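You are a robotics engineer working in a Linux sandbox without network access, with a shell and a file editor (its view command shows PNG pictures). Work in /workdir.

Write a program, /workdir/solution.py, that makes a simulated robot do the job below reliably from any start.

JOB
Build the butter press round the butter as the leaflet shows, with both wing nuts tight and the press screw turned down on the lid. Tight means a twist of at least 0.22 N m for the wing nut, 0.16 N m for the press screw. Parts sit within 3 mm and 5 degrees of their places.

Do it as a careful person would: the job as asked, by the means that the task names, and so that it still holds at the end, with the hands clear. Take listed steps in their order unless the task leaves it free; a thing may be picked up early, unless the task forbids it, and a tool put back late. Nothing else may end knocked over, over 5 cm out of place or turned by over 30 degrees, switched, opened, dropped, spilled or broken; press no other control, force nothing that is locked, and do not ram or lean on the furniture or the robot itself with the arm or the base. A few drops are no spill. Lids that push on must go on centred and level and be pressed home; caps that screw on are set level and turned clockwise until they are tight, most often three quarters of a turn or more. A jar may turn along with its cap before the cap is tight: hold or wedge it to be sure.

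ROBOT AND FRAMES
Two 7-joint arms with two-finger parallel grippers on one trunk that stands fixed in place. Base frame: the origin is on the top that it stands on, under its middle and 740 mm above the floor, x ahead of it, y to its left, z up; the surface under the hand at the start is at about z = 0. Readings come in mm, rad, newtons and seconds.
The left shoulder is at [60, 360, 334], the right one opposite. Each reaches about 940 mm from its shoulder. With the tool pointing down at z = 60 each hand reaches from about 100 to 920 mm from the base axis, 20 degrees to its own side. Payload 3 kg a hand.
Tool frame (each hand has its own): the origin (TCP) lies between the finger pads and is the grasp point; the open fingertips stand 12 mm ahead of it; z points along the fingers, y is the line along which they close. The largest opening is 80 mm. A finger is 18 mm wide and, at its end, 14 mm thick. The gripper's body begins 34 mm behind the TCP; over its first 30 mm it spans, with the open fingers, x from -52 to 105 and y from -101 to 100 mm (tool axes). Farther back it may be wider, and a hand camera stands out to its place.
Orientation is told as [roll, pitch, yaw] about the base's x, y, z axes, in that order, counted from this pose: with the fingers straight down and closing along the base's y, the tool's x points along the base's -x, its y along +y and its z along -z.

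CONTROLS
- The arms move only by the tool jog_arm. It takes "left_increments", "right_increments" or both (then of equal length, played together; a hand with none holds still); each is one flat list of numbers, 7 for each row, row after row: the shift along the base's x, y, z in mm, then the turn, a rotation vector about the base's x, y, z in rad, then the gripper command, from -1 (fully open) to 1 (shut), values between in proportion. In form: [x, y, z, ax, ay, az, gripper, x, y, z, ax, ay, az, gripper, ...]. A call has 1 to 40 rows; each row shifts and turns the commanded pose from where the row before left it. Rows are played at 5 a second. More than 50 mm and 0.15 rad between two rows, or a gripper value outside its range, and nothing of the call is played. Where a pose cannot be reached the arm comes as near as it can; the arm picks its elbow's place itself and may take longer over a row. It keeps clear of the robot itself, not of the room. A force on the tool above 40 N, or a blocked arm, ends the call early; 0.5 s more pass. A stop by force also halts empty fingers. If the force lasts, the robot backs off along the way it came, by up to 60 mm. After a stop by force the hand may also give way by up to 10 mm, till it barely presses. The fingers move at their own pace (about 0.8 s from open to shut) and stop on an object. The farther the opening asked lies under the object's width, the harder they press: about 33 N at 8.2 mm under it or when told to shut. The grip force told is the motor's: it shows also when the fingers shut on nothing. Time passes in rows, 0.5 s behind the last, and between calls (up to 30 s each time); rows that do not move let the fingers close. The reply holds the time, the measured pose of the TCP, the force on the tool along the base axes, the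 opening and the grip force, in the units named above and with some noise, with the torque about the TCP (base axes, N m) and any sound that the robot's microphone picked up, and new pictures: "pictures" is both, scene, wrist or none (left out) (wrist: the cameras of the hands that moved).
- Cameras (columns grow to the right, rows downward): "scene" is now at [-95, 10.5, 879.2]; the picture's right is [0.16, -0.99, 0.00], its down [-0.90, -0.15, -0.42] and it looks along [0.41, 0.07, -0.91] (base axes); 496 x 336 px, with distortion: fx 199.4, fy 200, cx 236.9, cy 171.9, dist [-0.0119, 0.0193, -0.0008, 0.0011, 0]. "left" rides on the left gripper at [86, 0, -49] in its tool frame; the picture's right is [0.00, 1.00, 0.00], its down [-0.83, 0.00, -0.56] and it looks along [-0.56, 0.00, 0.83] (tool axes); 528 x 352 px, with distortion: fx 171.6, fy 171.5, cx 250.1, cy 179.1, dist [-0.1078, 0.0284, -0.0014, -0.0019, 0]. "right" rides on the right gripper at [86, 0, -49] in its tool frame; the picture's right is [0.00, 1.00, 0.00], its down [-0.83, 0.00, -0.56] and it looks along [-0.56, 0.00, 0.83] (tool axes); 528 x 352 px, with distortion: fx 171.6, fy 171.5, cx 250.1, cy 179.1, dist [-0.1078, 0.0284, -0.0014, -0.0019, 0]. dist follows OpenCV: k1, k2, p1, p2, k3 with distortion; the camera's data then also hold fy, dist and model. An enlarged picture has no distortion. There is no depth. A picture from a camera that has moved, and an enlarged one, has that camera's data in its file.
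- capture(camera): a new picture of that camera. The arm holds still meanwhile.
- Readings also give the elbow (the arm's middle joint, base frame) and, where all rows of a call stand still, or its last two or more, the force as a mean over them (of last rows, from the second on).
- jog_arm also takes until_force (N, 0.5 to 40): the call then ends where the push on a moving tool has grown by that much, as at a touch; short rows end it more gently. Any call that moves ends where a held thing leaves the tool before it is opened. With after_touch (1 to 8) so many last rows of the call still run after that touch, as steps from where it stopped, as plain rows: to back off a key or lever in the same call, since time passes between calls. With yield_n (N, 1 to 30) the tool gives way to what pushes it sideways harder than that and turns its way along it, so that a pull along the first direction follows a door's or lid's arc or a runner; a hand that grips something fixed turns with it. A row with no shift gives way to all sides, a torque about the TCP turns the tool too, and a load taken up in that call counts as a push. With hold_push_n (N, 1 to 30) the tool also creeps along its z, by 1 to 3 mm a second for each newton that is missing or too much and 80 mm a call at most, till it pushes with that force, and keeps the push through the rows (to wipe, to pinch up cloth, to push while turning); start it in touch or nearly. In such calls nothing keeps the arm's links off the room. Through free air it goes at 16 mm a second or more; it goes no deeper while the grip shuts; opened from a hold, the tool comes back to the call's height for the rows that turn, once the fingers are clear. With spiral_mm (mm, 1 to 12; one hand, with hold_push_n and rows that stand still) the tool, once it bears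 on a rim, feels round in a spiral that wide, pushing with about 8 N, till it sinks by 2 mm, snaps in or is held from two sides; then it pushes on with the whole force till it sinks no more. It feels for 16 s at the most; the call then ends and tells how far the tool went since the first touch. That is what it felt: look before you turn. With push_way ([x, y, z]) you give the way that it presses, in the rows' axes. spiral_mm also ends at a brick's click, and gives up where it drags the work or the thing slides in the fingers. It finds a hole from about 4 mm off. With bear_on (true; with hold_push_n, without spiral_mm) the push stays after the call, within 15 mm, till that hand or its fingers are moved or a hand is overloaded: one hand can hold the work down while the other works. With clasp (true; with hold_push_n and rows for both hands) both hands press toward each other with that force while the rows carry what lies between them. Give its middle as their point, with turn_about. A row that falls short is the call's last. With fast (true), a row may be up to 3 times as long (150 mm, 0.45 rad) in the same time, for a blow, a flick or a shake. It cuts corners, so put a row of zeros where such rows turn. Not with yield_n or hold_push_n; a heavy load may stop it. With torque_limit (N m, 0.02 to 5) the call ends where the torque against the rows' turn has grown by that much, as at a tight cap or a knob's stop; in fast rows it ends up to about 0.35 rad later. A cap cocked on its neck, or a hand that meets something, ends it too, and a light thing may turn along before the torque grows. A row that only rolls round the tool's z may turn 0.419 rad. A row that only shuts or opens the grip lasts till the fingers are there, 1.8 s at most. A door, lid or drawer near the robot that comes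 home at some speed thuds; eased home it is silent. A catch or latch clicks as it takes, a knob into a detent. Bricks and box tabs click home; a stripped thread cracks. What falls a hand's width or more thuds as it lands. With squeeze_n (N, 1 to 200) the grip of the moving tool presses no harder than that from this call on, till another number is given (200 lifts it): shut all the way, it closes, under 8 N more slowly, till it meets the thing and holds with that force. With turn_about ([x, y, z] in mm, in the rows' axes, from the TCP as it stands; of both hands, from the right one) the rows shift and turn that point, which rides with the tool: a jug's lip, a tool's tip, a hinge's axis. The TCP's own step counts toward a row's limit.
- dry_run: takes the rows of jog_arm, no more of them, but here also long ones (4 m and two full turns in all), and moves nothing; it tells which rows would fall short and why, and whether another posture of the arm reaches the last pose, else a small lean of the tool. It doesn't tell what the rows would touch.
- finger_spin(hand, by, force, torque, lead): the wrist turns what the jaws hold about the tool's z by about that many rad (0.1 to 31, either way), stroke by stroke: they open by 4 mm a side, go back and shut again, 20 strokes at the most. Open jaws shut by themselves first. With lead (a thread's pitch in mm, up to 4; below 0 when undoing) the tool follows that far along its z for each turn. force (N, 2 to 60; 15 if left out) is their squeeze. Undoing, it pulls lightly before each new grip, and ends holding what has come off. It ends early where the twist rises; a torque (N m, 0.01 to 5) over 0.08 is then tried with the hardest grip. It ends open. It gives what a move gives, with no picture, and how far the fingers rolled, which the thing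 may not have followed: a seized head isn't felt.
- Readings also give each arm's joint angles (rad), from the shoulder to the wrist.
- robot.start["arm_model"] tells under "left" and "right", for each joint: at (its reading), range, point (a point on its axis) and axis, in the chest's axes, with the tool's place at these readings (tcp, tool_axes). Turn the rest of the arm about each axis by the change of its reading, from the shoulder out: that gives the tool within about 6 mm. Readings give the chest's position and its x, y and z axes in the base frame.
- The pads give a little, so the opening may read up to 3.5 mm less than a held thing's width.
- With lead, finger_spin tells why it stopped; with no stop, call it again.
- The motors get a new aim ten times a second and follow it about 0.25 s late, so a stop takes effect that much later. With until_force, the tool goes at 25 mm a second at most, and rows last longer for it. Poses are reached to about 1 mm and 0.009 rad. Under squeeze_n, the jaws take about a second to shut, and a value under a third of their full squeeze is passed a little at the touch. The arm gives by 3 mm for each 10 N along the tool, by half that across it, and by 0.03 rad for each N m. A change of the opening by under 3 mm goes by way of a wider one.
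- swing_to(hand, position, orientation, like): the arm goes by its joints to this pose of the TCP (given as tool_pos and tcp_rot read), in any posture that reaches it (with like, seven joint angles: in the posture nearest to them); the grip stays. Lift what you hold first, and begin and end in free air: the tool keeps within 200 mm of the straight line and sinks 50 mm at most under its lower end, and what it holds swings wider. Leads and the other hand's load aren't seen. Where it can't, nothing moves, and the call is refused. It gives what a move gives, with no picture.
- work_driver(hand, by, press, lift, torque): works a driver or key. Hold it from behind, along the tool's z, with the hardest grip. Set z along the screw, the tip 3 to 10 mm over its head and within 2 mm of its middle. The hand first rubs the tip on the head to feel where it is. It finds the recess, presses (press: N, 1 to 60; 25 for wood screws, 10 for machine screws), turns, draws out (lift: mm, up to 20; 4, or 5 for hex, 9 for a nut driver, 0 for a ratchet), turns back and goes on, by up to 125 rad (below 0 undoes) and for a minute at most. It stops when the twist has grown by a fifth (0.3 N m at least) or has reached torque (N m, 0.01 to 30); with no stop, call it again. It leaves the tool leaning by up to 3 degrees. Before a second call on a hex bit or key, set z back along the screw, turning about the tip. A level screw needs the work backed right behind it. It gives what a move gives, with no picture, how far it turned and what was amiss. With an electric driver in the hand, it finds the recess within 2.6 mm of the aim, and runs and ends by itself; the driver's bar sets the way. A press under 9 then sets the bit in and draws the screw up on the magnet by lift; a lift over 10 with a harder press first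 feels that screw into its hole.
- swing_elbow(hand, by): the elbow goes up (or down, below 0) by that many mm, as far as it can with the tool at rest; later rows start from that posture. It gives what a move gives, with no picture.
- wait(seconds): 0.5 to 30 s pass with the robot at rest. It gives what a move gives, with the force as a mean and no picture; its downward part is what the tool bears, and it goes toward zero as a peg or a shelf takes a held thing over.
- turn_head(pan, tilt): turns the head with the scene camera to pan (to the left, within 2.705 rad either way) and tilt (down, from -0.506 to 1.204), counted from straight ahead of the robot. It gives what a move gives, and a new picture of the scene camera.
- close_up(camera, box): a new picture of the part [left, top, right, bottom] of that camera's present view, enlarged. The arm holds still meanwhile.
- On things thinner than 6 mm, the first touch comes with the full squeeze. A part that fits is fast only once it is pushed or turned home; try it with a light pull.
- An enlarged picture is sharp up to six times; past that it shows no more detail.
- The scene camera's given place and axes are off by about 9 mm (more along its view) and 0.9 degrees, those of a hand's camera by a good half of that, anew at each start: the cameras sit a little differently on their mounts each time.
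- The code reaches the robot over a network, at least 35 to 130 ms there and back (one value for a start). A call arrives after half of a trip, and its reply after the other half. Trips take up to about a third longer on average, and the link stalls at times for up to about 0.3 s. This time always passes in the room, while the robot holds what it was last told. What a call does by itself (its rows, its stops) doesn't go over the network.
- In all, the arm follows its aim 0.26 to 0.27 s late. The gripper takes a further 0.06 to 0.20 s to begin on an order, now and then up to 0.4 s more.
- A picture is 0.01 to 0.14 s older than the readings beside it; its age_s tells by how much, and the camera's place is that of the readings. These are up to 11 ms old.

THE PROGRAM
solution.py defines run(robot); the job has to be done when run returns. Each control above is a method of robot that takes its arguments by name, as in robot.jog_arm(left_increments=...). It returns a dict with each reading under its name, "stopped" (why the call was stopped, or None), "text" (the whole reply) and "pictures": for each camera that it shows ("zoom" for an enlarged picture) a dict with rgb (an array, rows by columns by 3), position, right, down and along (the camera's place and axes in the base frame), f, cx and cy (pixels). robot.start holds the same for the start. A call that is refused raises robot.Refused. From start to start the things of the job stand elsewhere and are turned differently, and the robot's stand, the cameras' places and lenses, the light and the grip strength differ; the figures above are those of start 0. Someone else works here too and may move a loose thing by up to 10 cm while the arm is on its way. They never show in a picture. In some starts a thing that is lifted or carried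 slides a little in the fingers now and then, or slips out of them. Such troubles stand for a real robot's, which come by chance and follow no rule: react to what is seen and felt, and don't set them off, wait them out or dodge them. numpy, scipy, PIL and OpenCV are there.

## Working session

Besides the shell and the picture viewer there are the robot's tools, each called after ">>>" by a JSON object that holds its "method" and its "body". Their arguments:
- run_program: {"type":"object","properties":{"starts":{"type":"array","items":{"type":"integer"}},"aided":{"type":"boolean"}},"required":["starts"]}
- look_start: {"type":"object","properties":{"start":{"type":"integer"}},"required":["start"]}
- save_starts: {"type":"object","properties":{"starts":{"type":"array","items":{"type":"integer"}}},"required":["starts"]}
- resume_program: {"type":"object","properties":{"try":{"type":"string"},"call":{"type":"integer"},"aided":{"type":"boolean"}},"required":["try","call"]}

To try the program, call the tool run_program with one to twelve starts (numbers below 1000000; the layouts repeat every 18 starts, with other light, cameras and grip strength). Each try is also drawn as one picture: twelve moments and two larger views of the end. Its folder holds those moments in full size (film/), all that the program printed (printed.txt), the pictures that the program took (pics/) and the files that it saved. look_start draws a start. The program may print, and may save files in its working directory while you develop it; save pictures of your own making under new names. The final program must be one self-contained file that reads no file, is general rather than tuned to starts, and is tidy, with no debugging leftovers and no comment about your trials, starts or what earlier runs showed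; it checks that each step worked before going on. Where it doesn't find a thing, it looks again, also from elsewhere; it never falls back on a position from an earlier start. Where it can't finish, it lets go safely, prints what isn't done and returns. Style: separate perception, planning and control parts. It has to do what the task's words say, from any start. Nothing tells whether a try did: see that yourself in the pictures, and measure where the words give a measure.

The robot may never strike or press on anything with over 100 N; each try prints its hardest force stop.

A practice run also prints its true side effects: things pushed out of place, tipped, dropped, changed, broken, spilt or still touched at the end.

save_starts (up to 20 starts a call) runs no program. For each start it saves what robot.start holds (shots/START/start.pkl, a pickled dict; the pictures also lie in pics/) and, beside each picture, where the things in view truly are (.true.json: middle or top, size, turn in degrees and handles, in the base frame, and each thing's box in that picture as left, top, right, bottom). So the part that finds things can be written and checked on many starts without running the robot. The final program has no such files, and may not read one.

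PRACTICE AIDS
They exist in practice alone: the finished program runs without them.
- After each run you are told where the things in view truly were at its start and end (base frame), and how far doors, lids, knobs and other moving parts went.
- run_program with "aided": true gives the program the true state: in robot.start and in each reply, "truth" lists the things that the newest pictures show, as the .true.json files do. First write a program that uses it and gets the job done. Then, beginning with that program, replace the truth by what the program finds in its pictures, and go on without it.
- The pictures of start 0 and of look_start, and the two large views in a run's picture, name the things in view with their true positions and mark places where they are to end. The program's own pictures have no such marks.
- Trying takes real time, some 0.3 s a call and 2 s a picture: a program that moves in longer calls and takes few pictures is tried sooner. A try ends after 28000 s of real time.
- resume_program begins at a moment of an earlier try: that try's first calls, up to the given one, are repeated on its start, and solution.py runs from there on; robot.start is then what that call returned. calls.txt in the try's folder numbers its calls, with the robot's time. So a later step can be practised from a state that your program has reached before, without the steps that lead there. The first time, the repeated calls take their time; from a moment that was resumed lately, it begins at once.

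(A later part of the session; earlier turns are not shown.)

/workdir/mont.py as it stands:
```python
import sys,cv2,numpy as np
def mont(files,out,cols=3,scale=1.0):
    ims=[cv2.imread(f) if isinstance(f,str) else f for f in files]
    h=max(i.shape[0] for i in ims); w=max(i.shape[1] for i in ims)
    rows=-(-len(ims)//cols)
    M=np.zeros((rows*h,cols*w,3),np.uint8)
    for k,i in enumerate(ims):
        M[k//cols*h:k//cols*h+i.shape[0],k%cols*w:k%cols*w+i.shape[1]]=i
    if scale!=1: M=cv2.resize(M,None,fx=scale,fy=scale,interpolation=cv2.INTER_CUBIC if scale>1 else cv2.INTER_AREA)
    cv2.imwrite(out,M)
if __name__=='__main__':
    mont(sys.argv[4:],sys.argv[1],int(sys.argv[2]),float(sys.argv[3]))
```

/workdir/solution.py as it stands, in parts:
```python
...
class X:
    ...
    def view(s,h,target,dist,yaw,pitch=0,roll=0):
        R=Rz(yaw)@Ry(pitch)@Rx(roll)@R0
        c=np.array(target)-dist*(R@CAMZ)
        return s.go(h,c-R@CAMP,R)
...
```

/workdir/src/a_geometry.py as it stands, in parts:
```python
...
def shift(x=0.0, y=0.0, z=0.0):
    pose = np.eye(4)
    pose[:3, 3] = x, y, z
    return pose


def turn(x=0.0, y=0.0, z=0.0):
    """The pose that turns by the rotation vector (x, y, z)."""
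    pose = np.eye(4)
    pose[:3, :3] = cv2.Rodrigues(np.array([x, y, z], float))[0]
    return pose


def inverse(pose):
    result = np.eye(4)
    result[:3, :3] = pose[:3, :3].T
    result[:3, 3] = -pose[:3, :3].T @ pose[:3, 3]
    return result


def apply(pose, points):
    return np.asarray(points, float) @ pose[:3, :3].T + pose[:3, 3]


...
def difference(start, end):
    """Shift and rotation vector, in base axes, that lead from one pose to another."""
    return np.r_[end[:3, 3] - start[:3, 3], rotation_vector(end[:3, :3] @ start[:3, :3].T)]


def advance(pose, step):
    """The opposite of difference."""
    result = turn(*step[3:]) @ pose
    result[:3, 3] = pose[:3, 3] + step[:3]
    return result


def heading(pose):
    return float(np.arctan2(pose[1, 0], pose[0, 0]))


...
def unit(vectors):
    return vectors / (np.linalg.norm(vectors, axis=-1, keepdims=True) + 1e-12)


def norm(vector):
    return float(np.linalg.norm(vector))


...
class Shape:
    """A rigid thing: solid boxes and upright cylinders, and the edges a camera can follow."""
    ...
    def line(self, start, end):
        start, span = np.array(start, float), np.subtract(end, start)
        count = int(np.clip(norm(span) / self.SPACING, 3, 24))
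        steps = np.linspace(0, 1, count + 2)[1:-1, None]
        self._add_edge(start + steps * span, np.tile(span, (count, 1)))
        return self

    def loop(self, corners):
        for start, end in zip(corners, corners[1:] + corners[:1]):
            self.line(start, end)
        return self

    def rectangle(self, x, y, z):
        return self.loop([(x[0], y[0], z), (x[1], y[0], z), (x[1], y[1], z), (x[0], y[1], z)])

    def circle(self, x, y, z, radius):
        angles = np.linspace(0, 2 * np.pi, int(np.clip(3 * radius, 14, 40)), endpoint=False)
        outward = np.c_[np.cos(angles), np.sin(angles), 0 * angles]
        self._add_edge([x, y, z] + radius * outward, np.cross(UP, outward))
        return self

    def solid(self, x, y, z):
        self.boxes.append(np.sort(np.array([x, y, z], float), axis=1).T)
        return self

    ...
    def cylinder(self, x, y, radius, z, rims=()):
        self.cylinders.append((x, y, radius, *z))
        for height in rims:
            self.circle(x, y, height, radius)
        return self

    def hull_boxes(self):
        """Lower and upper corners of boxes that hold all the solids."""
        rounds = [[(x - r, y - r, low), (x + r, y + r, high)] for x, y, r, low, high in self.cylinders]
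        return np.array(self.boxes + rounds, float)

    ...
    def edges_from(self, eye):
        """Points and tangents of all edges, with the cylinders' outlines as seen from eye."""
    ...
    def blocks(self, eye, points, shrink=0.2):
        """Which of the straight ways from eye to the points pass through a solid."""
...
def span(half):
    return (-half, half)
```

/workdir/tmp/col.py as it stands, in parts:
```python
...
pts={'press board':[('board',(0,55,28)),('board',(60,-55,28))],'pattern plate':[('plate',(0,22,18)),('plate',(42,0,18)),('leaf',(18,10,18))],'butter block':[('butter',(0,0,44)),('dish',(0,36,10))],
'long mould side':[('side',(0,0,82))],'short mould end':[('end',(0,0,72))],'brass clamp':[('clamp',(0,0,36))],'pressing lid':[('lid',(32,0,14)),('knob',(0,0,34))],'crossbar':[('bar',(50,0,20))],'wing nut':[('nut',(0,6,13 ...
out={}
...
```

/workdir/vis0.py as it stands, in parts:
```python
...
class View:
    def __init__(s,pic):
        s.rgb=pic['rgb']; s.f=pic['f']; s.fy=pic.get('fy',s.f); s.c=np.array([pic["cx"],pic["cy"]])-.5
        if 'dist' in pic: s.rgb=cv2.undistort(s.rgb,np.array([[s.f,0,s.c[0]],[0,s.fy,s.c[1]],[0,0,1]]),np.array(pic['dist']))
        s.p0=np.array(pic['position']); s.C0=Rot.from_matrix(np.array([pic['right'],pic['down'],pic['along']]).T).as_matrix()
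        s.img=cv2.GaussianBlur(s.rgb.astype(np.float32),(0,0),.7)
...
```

```bash
cd /workdir && cat > src/b_kit.py <<'E'


# ======================================================================================
# The kit. A part's origin is the middle of its underside; the board's x is its long axis.
# ======================================================================================

TOP = 28.0                      # height of the board's top
RIM = TOP + 64.0                # height of the mould's rim
SHOULDER, STUD = 126.0, 158.0   # heights of the posts' shoulders and of their threaded tips
POST = 108.0                    # from the board's middle to a post

# Colours as redness, blueness and brightness against the mat (logarithms), and their spreads.
DARK_WOOD = (0.41, -0.08, -0.40), (0.12, 0.12, 0.45)
BROWN_WOOD = (0.47, -0.28, -0.25), (0.10, 0.12, 0.60)
AMBER_WOOD = (0.40, -0.28, 0.15), (0.10, 0.12, 0.40)
PALE_WOOD = (0.30, -0.17, 0.33), (0.10, 0.12, 0.35)
YELLOW = (0.23, -0.38, 0.52), (0.10, 0.15, 0.35)
BRASS = (0.35, -0.65, 0.10), (0.22, 0.33, 1.00)
WHITE = (0.16, 0.07, 0.50), (0.09, 0.10, 0.40)


@dataclass(eq=False)
class Kind:
    """A sort of thing as it stands on the table."""
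    shape: Shape
    foot: float                 # height of its underside
    patches: list               # colour, x values, y values and height of spots on its upper faces
    period: float = np.pi       # the turn after which it looks the same; 0 if it is round


@dataclass(eq=False)
class Thing:
    name: str
    shape: Shape
    pose: np.ndarray = field(default_factory=shift)
    kind: Kind = None

    def centre(self):
        return apply(self.pose, self.shape.centre())

    def at(self, pose):
        return Thing(self.name, self.shape, pose, self.kind)


def board_shape():
    shape = Shape().box(span(130), span(70), (0, TOP)).rectangle(span(35.7), span(17.6), TOP)
    for sign in (-1, 1):
        shape.rectangle(span(78.75), (sign * 26.9, sign * 42.1), TOP)
        shape.cylinder(sign * POST, 0, 12, (TOP, TOP + 3), rims=[TOP + 3])
        shape.cylinder(sign * POST, 0, 8, (TOP + 3, SHOULDER), rims=[SHOULDER])
        shape.cylinder(sign * POST, 0, 4, (SHOULDER, STUD))
    return shape


def side_shape():
    """The grooves face the side's +y."""
    shape = Shape().solid(span(78), (-7, 2), (0, 74))
    for x in (-78, -63.5), span(49.5), (63.5, 78):
        shape.solid(x, (0, 7), (0, 74))
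    half = [(78, -7), (78, 7), (63.5, 7), (63.5, 2), (49.5, 2), (49.5, 7)]
    outline = half + [(-x, y) for x, y in half[::-1]]
    for x, y in outline:
        if abs(y) == 7:
            shape.line((x, y, 2), (x, y, 74))
    return shape.loop([(x, y, 74) for x, y in outline]).rectangle(span(78), span(7), 2)


def clamp_shape():
    shape = Shape().solid(span(6.5), span(49.25), (29, 36)).rectangle(span(6.5), span(49.25), 36)
    for sign in (-1, 1):
        shape.solid(span(6.5), (sign * 42, sign * 49.25), (0, 36))
        shape.line((sign * 6.5, -42, 29), (sign * 6.5, 42, 29))
        for x in span(6.5):
            shape.line((x, sign * 49.25, 2), (x, sign * 49.25, 36)).line((x, sign * 42, 2), (x, sign * 42, 29))
    return shape


def crossbar_shape():
    shape = Shape().box(span(125), span(17), (0, 20)).circle(0, 0, 22, 12).circle(0, 0, 22, 7)
    return shape.circle(-POST, 0, 20, 4.7).circle(POST, 0, 20, 4.7)


def nut_shape():
    shape = Shape().cylinder(0, 0, 8.5, (0, 13), rims=[12.5]).circle(0, 0, 13, 4)
    for sign in (-1, 1):
        shape.solid((sign * 8, sign * 15), span(2), (7, 15)).solid((sign * 14, sign * 20), span(2), (13, 22))
        for y in span(2):
            wing = [(sign * x, y, z) for x, z in ((8.5, 14.5), (15, 22), (20, 22), (21, 16), (16, 9))]
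            for start, end in zip(wing, wing[1:]):
                shape.line(start, end)
    return shape


def butter_shape():
    shape = Shape().solid(span(45), span(23), (0, 39)).rectangle(span(45.2), span(23.2), 39.2)
    for corner in itertools.product(span(45.2), span(23.2)):
        shape.line((*corner, 2), (*corner, 38))
    return shape.rectangle(span(45.2), span(23.2), 0.8)


KINDS = {
    "board": Kind(board_shape(), 0, [(DARK_WOOD, (-120, -60, 0, 60, 120), (-56, 56), TOP)]),
    "crossbar": Kind(crossbar_shape(), 0, [(DARK_WOOD, (-90, -60, -30, 30, 60, 90), (0,), 20)]),
    "side": Kind(side_shape(), 8, [(PALE_WOOD, (-70, -35, 0, 35, 70), (-2,), 74)], 2 * np.pi),
    "rack": Kind(Shape().box(span(90), span(48), (0, 18)), 0, [(BROWN_WOOD, (-84, 84), (-42, 0, 42), 18)]),
    "block": Kind(Shape().box(span(85), span(43), (0, 24)), 0, [(BROWN_WOOD, (-78, -30, 28, 78), (-37, 37), 24)]),
    "butter": Kind(butter_shape(), 4, [(YELLOW, (-35, 0, 35), (-14, 14), 40)]),
    "lid": Kind(Shape().box(span(49), span(26.5), (0, 14), chamfer=2).cylinder(0, 0, 12, (14, 34), rims=[34]), 0,
                [(PALE_WOOD, (-40, 40), (-18, 18), 14), (DARK_WOOD, (-5, 5), (-5, 5), 34)]),
    "plate": Kind(Shape().box(span(49), span(26.5), (8, 18)).solid(span(35), span(17), (0, 8)), 0,
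                  [(AMBER_WOOD, (-40, 0, 40), (-18, 0, 18), 18)]),
    "end": Kind(Shape().box(span(6.5), span(32), (0, 64), chamfer=2), 8, [(PALE_WOOD, (0,), (-24, -8, 8, 24), 64)]),
    "screw": Kind(Shape().cylinder(0, 0, 4.5, (0, 14)).cylinder(0, 0, 6, (14, 52))
                  .cylinder(0, 0, 20.3, (52, 72), rims=[53, 71]), 8, [(DARK_WOOD, (-11, 0, 11), (-11, 0, 11), 72)], 0),
    "clamp": Kind(clamp_shape(), 0, [(BRASS, (0,), (-40, -20, 0, 20, 40), 36)]),
    "nut": Kind(nut_shape(), 0, [(BRASS, (0,), (-6, 6), 13), (BRASS, (-17, 17), (0,), 22),
                                 (BRASS, (-11, 11), (0,), 17)]),
}
COUNTS = {"side": 2, "end": 2, "clamp": 2, "nut": 2}


def finger_shape(opening):
    shape = Shape()
    for sign in (-1, 1):
        for x, y, z in (9.5, (0, 14.5), (-8, 12)), (11, (7, 22), (-19, -8)), (13, (10, 27), (-34, -19)):
            shape.solid(span(x), sign * (opening / 2 + np.array(y)), z)
    return shape


def hand_shape(opening):
    shape = finger_shape(opening)
    shape.solid(span(22), span(101), (-50, -34)).solid(span(32), span(101), (-100, -50))
    shape.solid((-52, 0), span(15), (-76, -44))             # the plug
    shape.solid((0, 105), span(16), (-80, -34))             # the camera and its bracket
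    return shape.solid(span(50), span(90), (-260, -100))    # the wrist
E
cat > src/c_perception.py <<'E'


# ======================================================================================
# Perception
# ======================================================================================

ON_TABLE = np.array([8, 8, 0, 0, 0, 0.15])      # how far a fit may shift and turn a standing thing


class View:
    """An undistorted picture; mount corrects the camera's stated pose."""

    def __init__(self, picture, mount, fingers=()):
        self.image = cv2.GaussianBlur(picture["rgb"].astype(np.float32), (0, 0), 0.8)
        self.focal = picture["f"]
        self.middle = np.array([picture["cx"], picture["cy"]]) - 0.5
        self.stated = shift(*picture["position"])
        axes = np.array([picture["right"], picture["down"], picture["along"]]).T
        self.stated[:3, :3] = Rotation.from_matrix(axes).as_matrix()
        self.mount, self.fingers = mount, list(fingers)

    @property
    def pose(self):
        return self.stated @ self.mount.pose

    @property
    def eye(self):
        return self.pose[:3, 3]

    def project(self, points):
        local = apply(inverse(self.pose), points)
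        return local[..., :2] / local[..., 2:].clip(min=1) * self.focal + self.middle

    def shows(self, points, scene=(), border=4):
        """Which points lie in the picture with nothing in front of them."""
        pixels = self.project(points)
        shown = ((pixels > border) & (pixels < np.array(self.image.shape[1::-1]) - 1 - border)).all(1)
        for things, shrink in (scene, 0.2), (self.fingers, -1.5):
            for thing in things:
                local = inverse(thing.pose)
                shown[shown] = ~thing.shape.blocks(apply(local, self.eye), apply(local, points[shown]), shrink)
        return shown

    def colours(self):
        """Redness, blueness and brightness of each pixel against the mat, which is the least red thing."""
        red, green, blue = np.log(self.image + 8).transpose(2, 0, 1)
        colours = np.dstack([red - green, blue - green, green])
        return colours - np.median(colours[red - green < np.percentile(red - green, 40)], axis=0)


def sample(image, pixels):
    pixels = np.atleast_3d(pixels).astype(np.float32) if pixels.ndim > 2 else pixels[None].astype(np.float32)
    return cv2.remap(image, pixels, None, cv2.INTER_LINEAR, borderMode=cv2.BORDER_REPLICATE)


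def likeness(colours, colour):
    return np.exp(-0.5 * (((colours - colour[0]) / colour[1]) ** 2).sum(-1)).astype(np.float32)


class EdgeMatch:
    """The visible edge points of a thing, and the edges that a view shows across each of them."""

    def __init__(self, view, thing, scene, reach):
        self.view, self.thing = view, thing
        points, tangents = thing.shape.edges_from(apply(inverse(thing.pose), view.eye))
        shown = view.shows(apply(thing.pose, points), [thing] + [other for other in scene if other is not thing])
        self.points, self.share = points[shown], shown.mean()
        self.pixels = view.project(apply(thing.pose, self.points))
        along = unit(view.project(apply(thing.pose, self.points + 0.1 * tangents[shown])) - self.pixels)
        self.normals = along[:, ::-1] * [1, -1]
        self.scale = view.focal / max(norm(thing.centre() - view.eye), 70)      # pixels to a mm
        self.blur = np.hypot(0.6, 0.3 * self.scale)
        if len(self.points):
            self._search(along, min(reach * self.scale, 40) + 3 * self.blur + 2)

    def _search(self, along, reach):
        steps = np.arange(-np.ceil(reach), np.ceil(reach) + 0.1, 0.5)
        across = self.pixels[:, None] + steps[:, None] * self.normals[:, None]
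        profile = np.mean([sample(self.view.image, across + k * along[:, None]) for k in (-2, 0, 2)], axis=0)
        slope = np.linalg.norm(profile[:, 2:] - profile[:, :-2], axis=2)
        before, peak, after = slope[:, :-2], slope[:, 1:-1], slope[:, 2:]
        contrast = (peak / (0.035 * profile[:, 2:-2].mean(2) + 2.5)) ** 2
        self.strengths = contrast / (1 + contrast) * ((peak > before) & (peak >= after))
        self.offsets = steps[2:-2] + 0.25 * (before - after) / np.minimum(before - 2 * peak + after, -1e-6)

    def errors(self, spread):
        """For each point the way to its likeliest edge, in pixels, and how well that edge agrees."""
        moved = self.view.project(apply(self.thing.pose, self.points)) - self.pixels
        gaps = self.offsets - (moved * self.normals).sum(1)[:, None]
        agreement = self.strengths * np.exp(-0.5 * (gaps / spread) ** 2)
        best = np.arange(len(gaps)), agreement.argmax(1)
        return gaps[best], agreement[best]

    def jacobian(self, frame):
        """How the points move across their edges when they are shifted and turned in a frame."""
        points, camera = apply(self.thing.pose, self.points), self.view.pose
        local = apply(inverse(camera), points)
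        depthwise = -(self.normals * local[:, :2]).sum(1) / local[:, 2]
        pull = np.c_[self.normals, depthwise] * (self.view.focal / local[:, 2:]) @ camera[:3, :3].T
        return np.c_[pull @ frame[:3, :3], np.cross(points - frame[:3, 3], pull) @ frame[:3, :3]]


def match_edges(views, things, scene, reach):
    matches = [EdgeMatch(view, thing, scene, reach) for view in views for thing in things]
    return [match for match in matches if len(match.points) >= 8]


def agreement(views, thing, scene):
    """How well the views show the thing's edges where its pose puts them, from 0 to 1."""
    matches = match_edges(views, [thing], scene, 0)
    return float(np.concatenate([m.errors(1.3 * m.blur)[1] for m in matches]).mean()) if matches else 0.0


def fit(views, things, loose, scene, reach=4.0, pivot=shift()):
    """Lays the things' edges on those in the views by changing the poses in loose.

    loose maps things and camera mounts to the shifts and turns that they are allowed about
    the pivot, a frame in their own axes. reach is how far, in mm, the edges may be off.
    """
    slots = {item: slice(6 * k, 6 * k + 6) for k, item in enumerate(loose)}
    stiffness = 1 / np.concatenate(list(loose.values())).clip(min=1e-6) ** 2
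    change = np.zeros(len(stiffness))
    for off in np.geomspace(reach, 0.2, 3 + int(reach > 3) + int(reach > 8)):
        matches = match_edges(views, things, scene, 1.5 * off)
        for narrowing in 0.9, 0.7, 0.5, 0.4:
            normal, pull = np.diag(stiffness), -stiffness * change
            for match in matches:
                spread = np.hypot(1.3 * match.blur, narrowing * off * match.scale)
                gaps, weights = match.errors(spread)
                rows = np.zeros((len(gaps), len(change)))
                if match.thing in slots:
                    rows[:, slots[match.thing]] = match.jacobian(match.thing.pose @ pivot)
                if match.view.mount in slots:
                    rows[:, slots[match.view.mount]] = -match.jacobian(match.view.pose @ pivot)
                weighted = rows.T * weights / (2 * spread) ** 2
                normal, pull = normal + weighted @ rows, pull + weighted @ gaps
            step = np.linalg.solve(normal, pull)
            change += step
            for item, slot in slots.items():
                item.pose = item.pose @ pivot @ advance(shift(), step[slot]) @ inverse(pivot)


class PlanView:
    """A view redrawn as seen from straight above, one map for each height, to search things in."""

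    CELL, DIRECTIONS = 2.0, 12
    BOUNDS = np.array([[-20.0, -620.0], [720.0, 720.0]])

    def __init__(self, view):
        self.view, self.colours, self.maps = view, view.colours(), {}
        cells = np.stack(np.meshgrid(*(np.arange(*ends, 10.0) for ends in self.BOUNDS.T), [0.0]), -1).reshape(-1, 3)
        cells = cells[view.shows(cells), :2]
        self.axes = [np.arange(low, high, self.CELL) for low, high in zip(cells.min(0) - 10, cells.max(0) + 10)]
        self.grid = np.stack(np.meshgrid(*self.axes, indexing="ij"), -1)
        self.free = np.ones(view.image.shape[:2], np.float32)
        self.free[[0, -1]] = self.free[:, [0, -1]] = 0

    def redraw(self, image, height):
        return sample(image, self.view.project(np.dstack([self.grid, np.full(self.grid.shape[:2], height)])))

    def claim(self, thing, value=0.0, margin=-1.5):
        """Marks the pixels that a known thing covers, so that nothing else is found in them."""
        for low, high in thing.shape.hull_boxes():
            corners = np.array(list(itertools.product(*zip(low - margin, high + margin))))
            outline = cv2.convexHull(self.view.project(apply(thing.pose, corners)).round().astype(np.int32))
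            cv2.fillConvexPoly(self.free, outline, value)

    def edge_map(self, height, angle):
        """How surely an edge that runs at this angle lies near each cell."""
        if height not in self.maps:
            image = self.redraw(np.log(self.view.image + 20), height)
            slopes = [cv2.Sobel(image, cv2.CV_32F, *order) / 8 for order in ((0, 1), (1, 0))]
            self.maps[height] = []
            for way in np.arange(self.DIRECTIONS) * np.pi / self.DIRECTIONS:
                across = ((slopes[1] * np.cos(way) - slopes[0] * np.sin(way)) ** 2).sum(2)
                along = ((slopes[0] * np.cos(way) + slopes[1] * np.sin(way)) ** 2).sum(2)
                self.maps[height].append((across / (across + 6 * along + 0.04 ** 2)).astype(np.float32))
        return self.maps[height][round(angle / np.pi * self.DIRECTIONS) % self.DIRECTIONS]

    def total(self, layers, points):
        """Mean over the points of their layers, each moved back by its point's x and y."""
        result = np.zeros(self.grid.shape[:2], np.float32)
        for layer, cells in zip(layers, np.round(points[:, :2] / self.CELL).astype(int)):
            source = tuple(slice(max(k, 0), max(size + min(k, 0), 0)) for k, size in zip(cells, result.shape))
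            target = tuple(slice(max(-k, 0), max(size + min(-k, 0), 0)) for k, size in zip(cells, result.shape))
            result[target] += layer[source]
        return result / len(points)

    def guesses(self, kind, count):
        """The likeliest poses of a thing of this kind that stands on the table."""
        shape = kind.shape
        level = (np.abs(shape.tangents[:, 2]) < 0.8) & ~shape.blocks(1e5 * UP, shape.points)
        level &= shape.points[:, 2] > min(height for *_, height in kind.patches) - 3
        chosen = np.flatnonzero(level)[::max(1, level.sum() // 50)]
        points, tangents = shape.points[chosen], shape.tangents[chosen]
        heights = kind.foot + 2 * np.round(points[:, 2] / 2)
        spots, tints = [], []
        for colour, xs, ys, height in kind.patches:
            spots += itertools.product(xs, ys, [height])
            tints += len(xs) * len(ys) * [self.redraw(likeness(self.colours, colour) * self.free, kind.foot + height)]
        radius = np.hypot(*points[:, :2].T).max()
        yaws = np.linspace(0, kind.period, int(kind.period * radius / 3.5) + 1, endpoint=False)
        best, best_yaw = np.zeros((2, *self.grid.shape[:2]), np.float32)
        for yaw in yaws:
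            angles = yaw + np.arctan2(tangents[:, 1], tangents[:, 0])
            score = self.total(map(self.edge_map, heights, angles), apply(turn(z=yaw), points))
            score *= np.sqrt(self.total(tints, apply(turn(z=yaw), spots)))
            best_yaw[score > best] = yaw
            best = np.maximum(best, score)
        peaks = np.argwhere((best == cv2.dilate(best, np.ones((5, 5)))) & (best > 0.15))
        peaks = sorted(map(tuple, peaks), key=lambda cell: -best[cell])[:count]
        return [shift(*self.grid[cell], kind.foot) @ turn(z=best_yaw[cell]) for cell in peaks]

    def tint(self, thing):
        """How well the thing's spots have their colours, from 0 to 1."""
        values = []
        for colour, xs, ys, height in thing.kind.patches:
            pixels = self.view.project(apply(thing.pose, list(itertools.product(xs, ys, [height]))))
            values.append(np.mean(likeness(sample(self.colours, pixels), colour) * sample(self.free, pixels)))
        return float(np.prod(values) ** (1 / len(values)))


def settle(views, thing, scene, reach=4.0):
    """Fits a standing thing, both ways round if they differ, and tells how well it agrees."""
    trials = [thing.at(thing.pose @ turn(z=yaw)) for yaw in ([0, np.pi] if thing.kind.period > np.pi else [0])]
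    others = [other for other in scene if other is not thing]
    for trial in trials:
        fit(views, [trial], {trial: ON_TABLE * [1, 1, 1, 1, 1, trial.kind.period > 0]}, others, reach)
    scores = [agreement(views, trial, others) for trial in trials]
    thing.pose = trials[int(np.argmax(scores))].pose
    return max(scores)


def detect(plans, name, scene):
    """The best match for a thing of this kind among what is not claimed yet, and its score."""
    kind, best = KINDS[name], (None, 0.0)
    for plan in plans:
        for pose in plan.guesses(kind, 4):
            thing = Thing(name, kind.shape, pose, kind)
            score = settle([plan.view], thing, scene) * plan.tint(thing) ** 0.3
            score *= plan.view.shows(apply(thing.pose, kind.shape.points)).mean()
            if score > best[1]:
                best = thing, score
    return best
E
cat > build.py <<'E'
import glob,sys
def text(files): return ''.join(open(f).read() for f in files)
src=sorted(glob.glob('/workdir/src/[a-y]_*.py'))
open('/workdir/lib.py','w').write(text(src))
if len(sys.argv)>1:
    open('/workdir/solution.py','w').write(text(src+([] if sys.argv[1]=='final' else sys.argv[1:])))
E
cat > dv.py <<'E'
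from lib import *
import pickle,time
from mont import mont
NAMES={'press board':'board','pattern plate':'plate','butter block':'butter','long mould side':'side','short mould end':'end','brass clamp':'clamp','pressing lid':'lid','crossbar':'crossbar','wing nut':'nut','press screw':'screw','grooved block':'rack','holding block':'block'}
def pose_of(p):
    T=shift(*p[0]); T[:3,:3]=p[1]; return T
def view_of(s,mounts,w=80):
    return View(s['pic'],mounts[s['hand']],[Thing('f',finger_shape(w),pose_of(s['pose']))])
def truth_things(T):
    out=[]
    for t in T:
        if t['name'] in NAMES:
            n=NAMES[t['name']];k=KINDS[n]; out.append(Thing(n,k.shape,shift(*t['centre'][:2],k.foot)@turn(z=np.radians(t['yaw'])),k))
    return out
def draw(view,things,scene=None,s=2):
    im=np.ascontiguousarray(cv2.resize(view.image[...,::-1].clip(0,255).astype(np.uint8),None,fx=s,fy=s,interpolation=cv2.INTER_CUBIC))
    for m in match_edges([view],things,things if scene is None else scene,0):
        g,a=m.errors(1.3*m.blur)
        for u,b in zip(m.pixels,a): cv2.circle(im,tuple(int(v) for v in ((u+.5)*s-.5)*16),16,(0,255,0) if b>.4 else (0,0,255),-1,cv2.LINE_AA,4)
    return im
def err(t,T):
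    c=[x for x in T if x.name==t.name]
    if not c: return np.zeros(3)
    x=min(c,key=lambda x:norm(x.pose[:2,3]-t.pose[:2,3])); p=t.kind.period
    return np.r_[t.pose[:2,3]-x.pose[:2,3], np.degrees((heading(t.pose)-heading(x.pose)+p/2)%p-p/2) if p else 0]
E
cat > t1.py <<'E'
from dv import *
import sys
np.set_printoptions(precision=1,suppress=True,linewidth=200)
ims=[]
for s in map(int,sys.argv[1:]):
    S=pickle.load(open(f'runs/006_start{s}/shots.pkl','rb')); T=truth_things(S[0]['truth0'])
    M={h:Thing(h,None) for h in('left','right')}
    V=[view_of(x,M) if x['box'] else None for x in S]
    t0=time.time()
    b,sc=detect([PlanView(V[3])],'board',[])
    print(s,'board',round(sc,2),err(b,T),round(time.time()-t0,1))
    sig=np.array([5,5,10,.012,.012,.012])
    vs=[V[i] for i in(3,4,5,6,7,8)]
    fit(vs,[b],{b:ON_TABLE,M['left']:sig,M['right']:sig},[b],12)
    print('  cal',err(b,T),[round(agreement([v],b,[b]),2) for v in vs],*[difference(shift(),m.pose)*[1,1,1,1e3,1e3,1e3] for m in M.values()],round(time.time()-t0,1))
    P=[PlanView(V[i]) for i in(0,1,3)]; scene=[b]
    for p in P:p.claim(b)
    for n in list(KINDS)[1:]:
        for k in range(COUNTS.get(n,1)):
            t,sc=detect(P,n,scene)
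            if t is None: print('  ',n,'NONE'); continue
            scene.append(t); e=err(t,T)
            print(f'   {n} {sc:.2f}',e,'BAD' if np.abs(e).max()>4 else '',end=';')
            if n not in('rack','block'):
                for p in P:p.claim(t)
    print(round(time.time()-t0,1))
    ims+=[draw(p.view,scene) for p in P[:2]]
mont(ims[:4],'tmp/a.png',2,.8)
E
python build.py && python t1.py 1 2
```

```text
1 board 0.77 [2.  3.5 0.2] 2.4
  cal [0.8 0.1 0.3] [0.83, 0.85, 0.87, 0.82, 0.87, 0.87] [-0.   1.7  7.  -0.5 -7.6  1.1] [-1.8 -1.7 -1.  -1.8 -2.9 -3.7] 3.1
   crossbar 0.81 [0.5 0.3 0.2] ;   side 0.78 [1.2 0.1 0.2] ;   side 0.75 [  1.2   0.5 180. ] BAD;   rack 0.83 [ 0.7  0.1 -0. ] ;   block 0.76 [0. 0. 0.] ;   butter 0.60 [ 1.3 -0.4 -0.5] ;   lid 0.91 [1.3 0.6 0.2] ;   plate 0.88 [ 0.8 -0.9 -0.5] ;   end 0.86 [1.1 0.  0.6] ;   end 0.84 [ 0.3 -0.3 -0.1] ;   screw 0.70 [0.4 1.  0. ] ;   clamp 0.85 [ 0.6 -0.3  0. ] ;   clamp 0.75 [ 0.6  1.1 -0.3] ;   nut 0.79 [0.5 0.8 0.4] ;   nut 0.71 [1.1 0.4 0.1] ;63.0
2 board 0.47 [ 0.1 10.2  0.6] 2.1
  cal [ 0.1 -0.  -0.5] [0.74, 0.76, 0.74, 0.79, 0.83, 0.8] [  1.7   0.7 -11.6   5.5   4.    6.3] [ -5.3  -2.7   5.9  -0.6 -11.9   8.4] 2.7
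   crossbar 0.68 [-0.5 -0.6 -0.1] ;   side 0.84 [  -0.6   -0.4 -179.9] BAD;   side 0.80 [ 0.  -0.3  0.2] ;   rack 0.69 [-0.7 -0.   0.2] ;   block 0.63 [0. 0. 0.] ;   butter 0.60 [-0.1  0.1 -0.3] ;   lid 0.85 [-0.4  0.3 -0.6] ;   plate 0.77 [-1.1 -0.   0.2] ;   end 0.83 [ 0.4 -0.5 -0.5] ;   end 0.60 [ 0.1  0.2 -1. ] ;   screw 0.37 [ 31.  330.7   0. ] BAD;   clamp 0.64 [ 0.3  0.3 -0.4] ;   clamp 0.58 [ 182.7 -112.4  -73.7] BAD;   nut 0.68 [-0.8  0.8 -2. ] ;   nut 0.66 [0.4 1.1 0.4] ;54.9
```

```bash
cd /workdir && python -m cProfile -s tottime t1.py 2 | head -30
```

```text
2 board 0.47 [ 0.1 10.2  0.6] 2.1
  cal [ 0.1 -0.  -0.5] [0.74, 0.76, 0.74, 0.79, 0.83, 0.8] [  1.7   0.7 -11.6   5.5   4.    6.3] [ -5.3  -2.7   5.9  -0.6 -11.9   8.4] 2.9
   crossbar 0.68 [-0.5 -0.6 -0.1] ;   side 0.84 [  -0.6   -0.4 -179.9] BAD;   side 0.80 [ 0.  -0.3  0.2] ;   rack 0.69 [-0.7 -0.   0.2] ;   block 0.63 [0. 0. 0.] ;   butter 0.60 [-0.1  0.1 -0.3] ;   lid 0.85 [-0.4  0.3 -0.6] ;   plate 0.77 [-1.1 -0.   0.2] ;   end 0.83 [ 0.4 -0.5 -0.5] ;   end 0.60 [ 0.1  0.2 -1. ] ;   screw 0.37 [ 31.  330.7   0. ] BAD;   clamp 0.64 [ 0.3  0.3 -0.4] ;   clamp 0.58 [ 182.7 -112.4  -73.7] BAD;   nut 0.68 [-0.8  0.8 -2. ] ;   nut 0.66 [0.4 1.1 0.4] ;60.6
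         6650545 function calls (6635794 primitive calls) in 62.227 seconds

   Ordered by: internal time

   ncalls  tottime  percall  cumtime  percall filename:lineno(function)
     5638   27.486    0.005   43.286    0.008 lib.py:497(total)
    80527    6.392    0.000    6.392    0.000 {method 'reduce' of 'numpy.ufunc' objects}
   206959    3.000    0.000    9.856    0.000 lib.py:485(edge_map)
   672561    2.101    0.000    2.956    0.000 lib.py:501(<genexpr>)
    10430    2.070    0.000    3.898    0.000 lib.py:161(blocks)
   672561    1.896    0.000    2.681    0.000 lib.py:502(<genexpr>)
   206969    1.640    0.000    1.640    0.000 {built-in method builtins.round}
    51001    1.595    0.000    1.674    0.000 lib.py:41(apply)
       46    1.463    0.032   48.307    1.050 lib.py:506(guesses)
  1795856    1.106    0.000    1.108    0.000 {built-in method builtins.max}
     7675    1.053    0.000    2.262    0.000 lib.py:347(project)
     1095    0.977    0.001    1.951    0.002 lib.py:393(_search)
      305    0.974    0.003    1.475    0.005 lib.py:373(likeness)
    85951    0.725    0.000    0.725    0.000 _methods.py:98(_clip)
   906723    0.543    0.000    0.544    0.000 {built-in method builtins.min}
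    26123    0.516    0.000    0.790    0.000 lib.py:34(inverse)
     3681    0.453    0.000    1.070    0.000 lib.py:403(errors)
      209    0.407    0.002   10.337    0.049 lib.py:431(fit)
     3876    0.403    0.000    0.403    0.000 {remap}
     1296    0.397    0.000    5.138    0.004 lib.py:351(shows)
     7167    0.385    0.000    0.498    0.000 _index_tricks_impl.py:344(__getitem__)
     9433    0.367    0.000    0.367    0.000 {Rodrigues}
```

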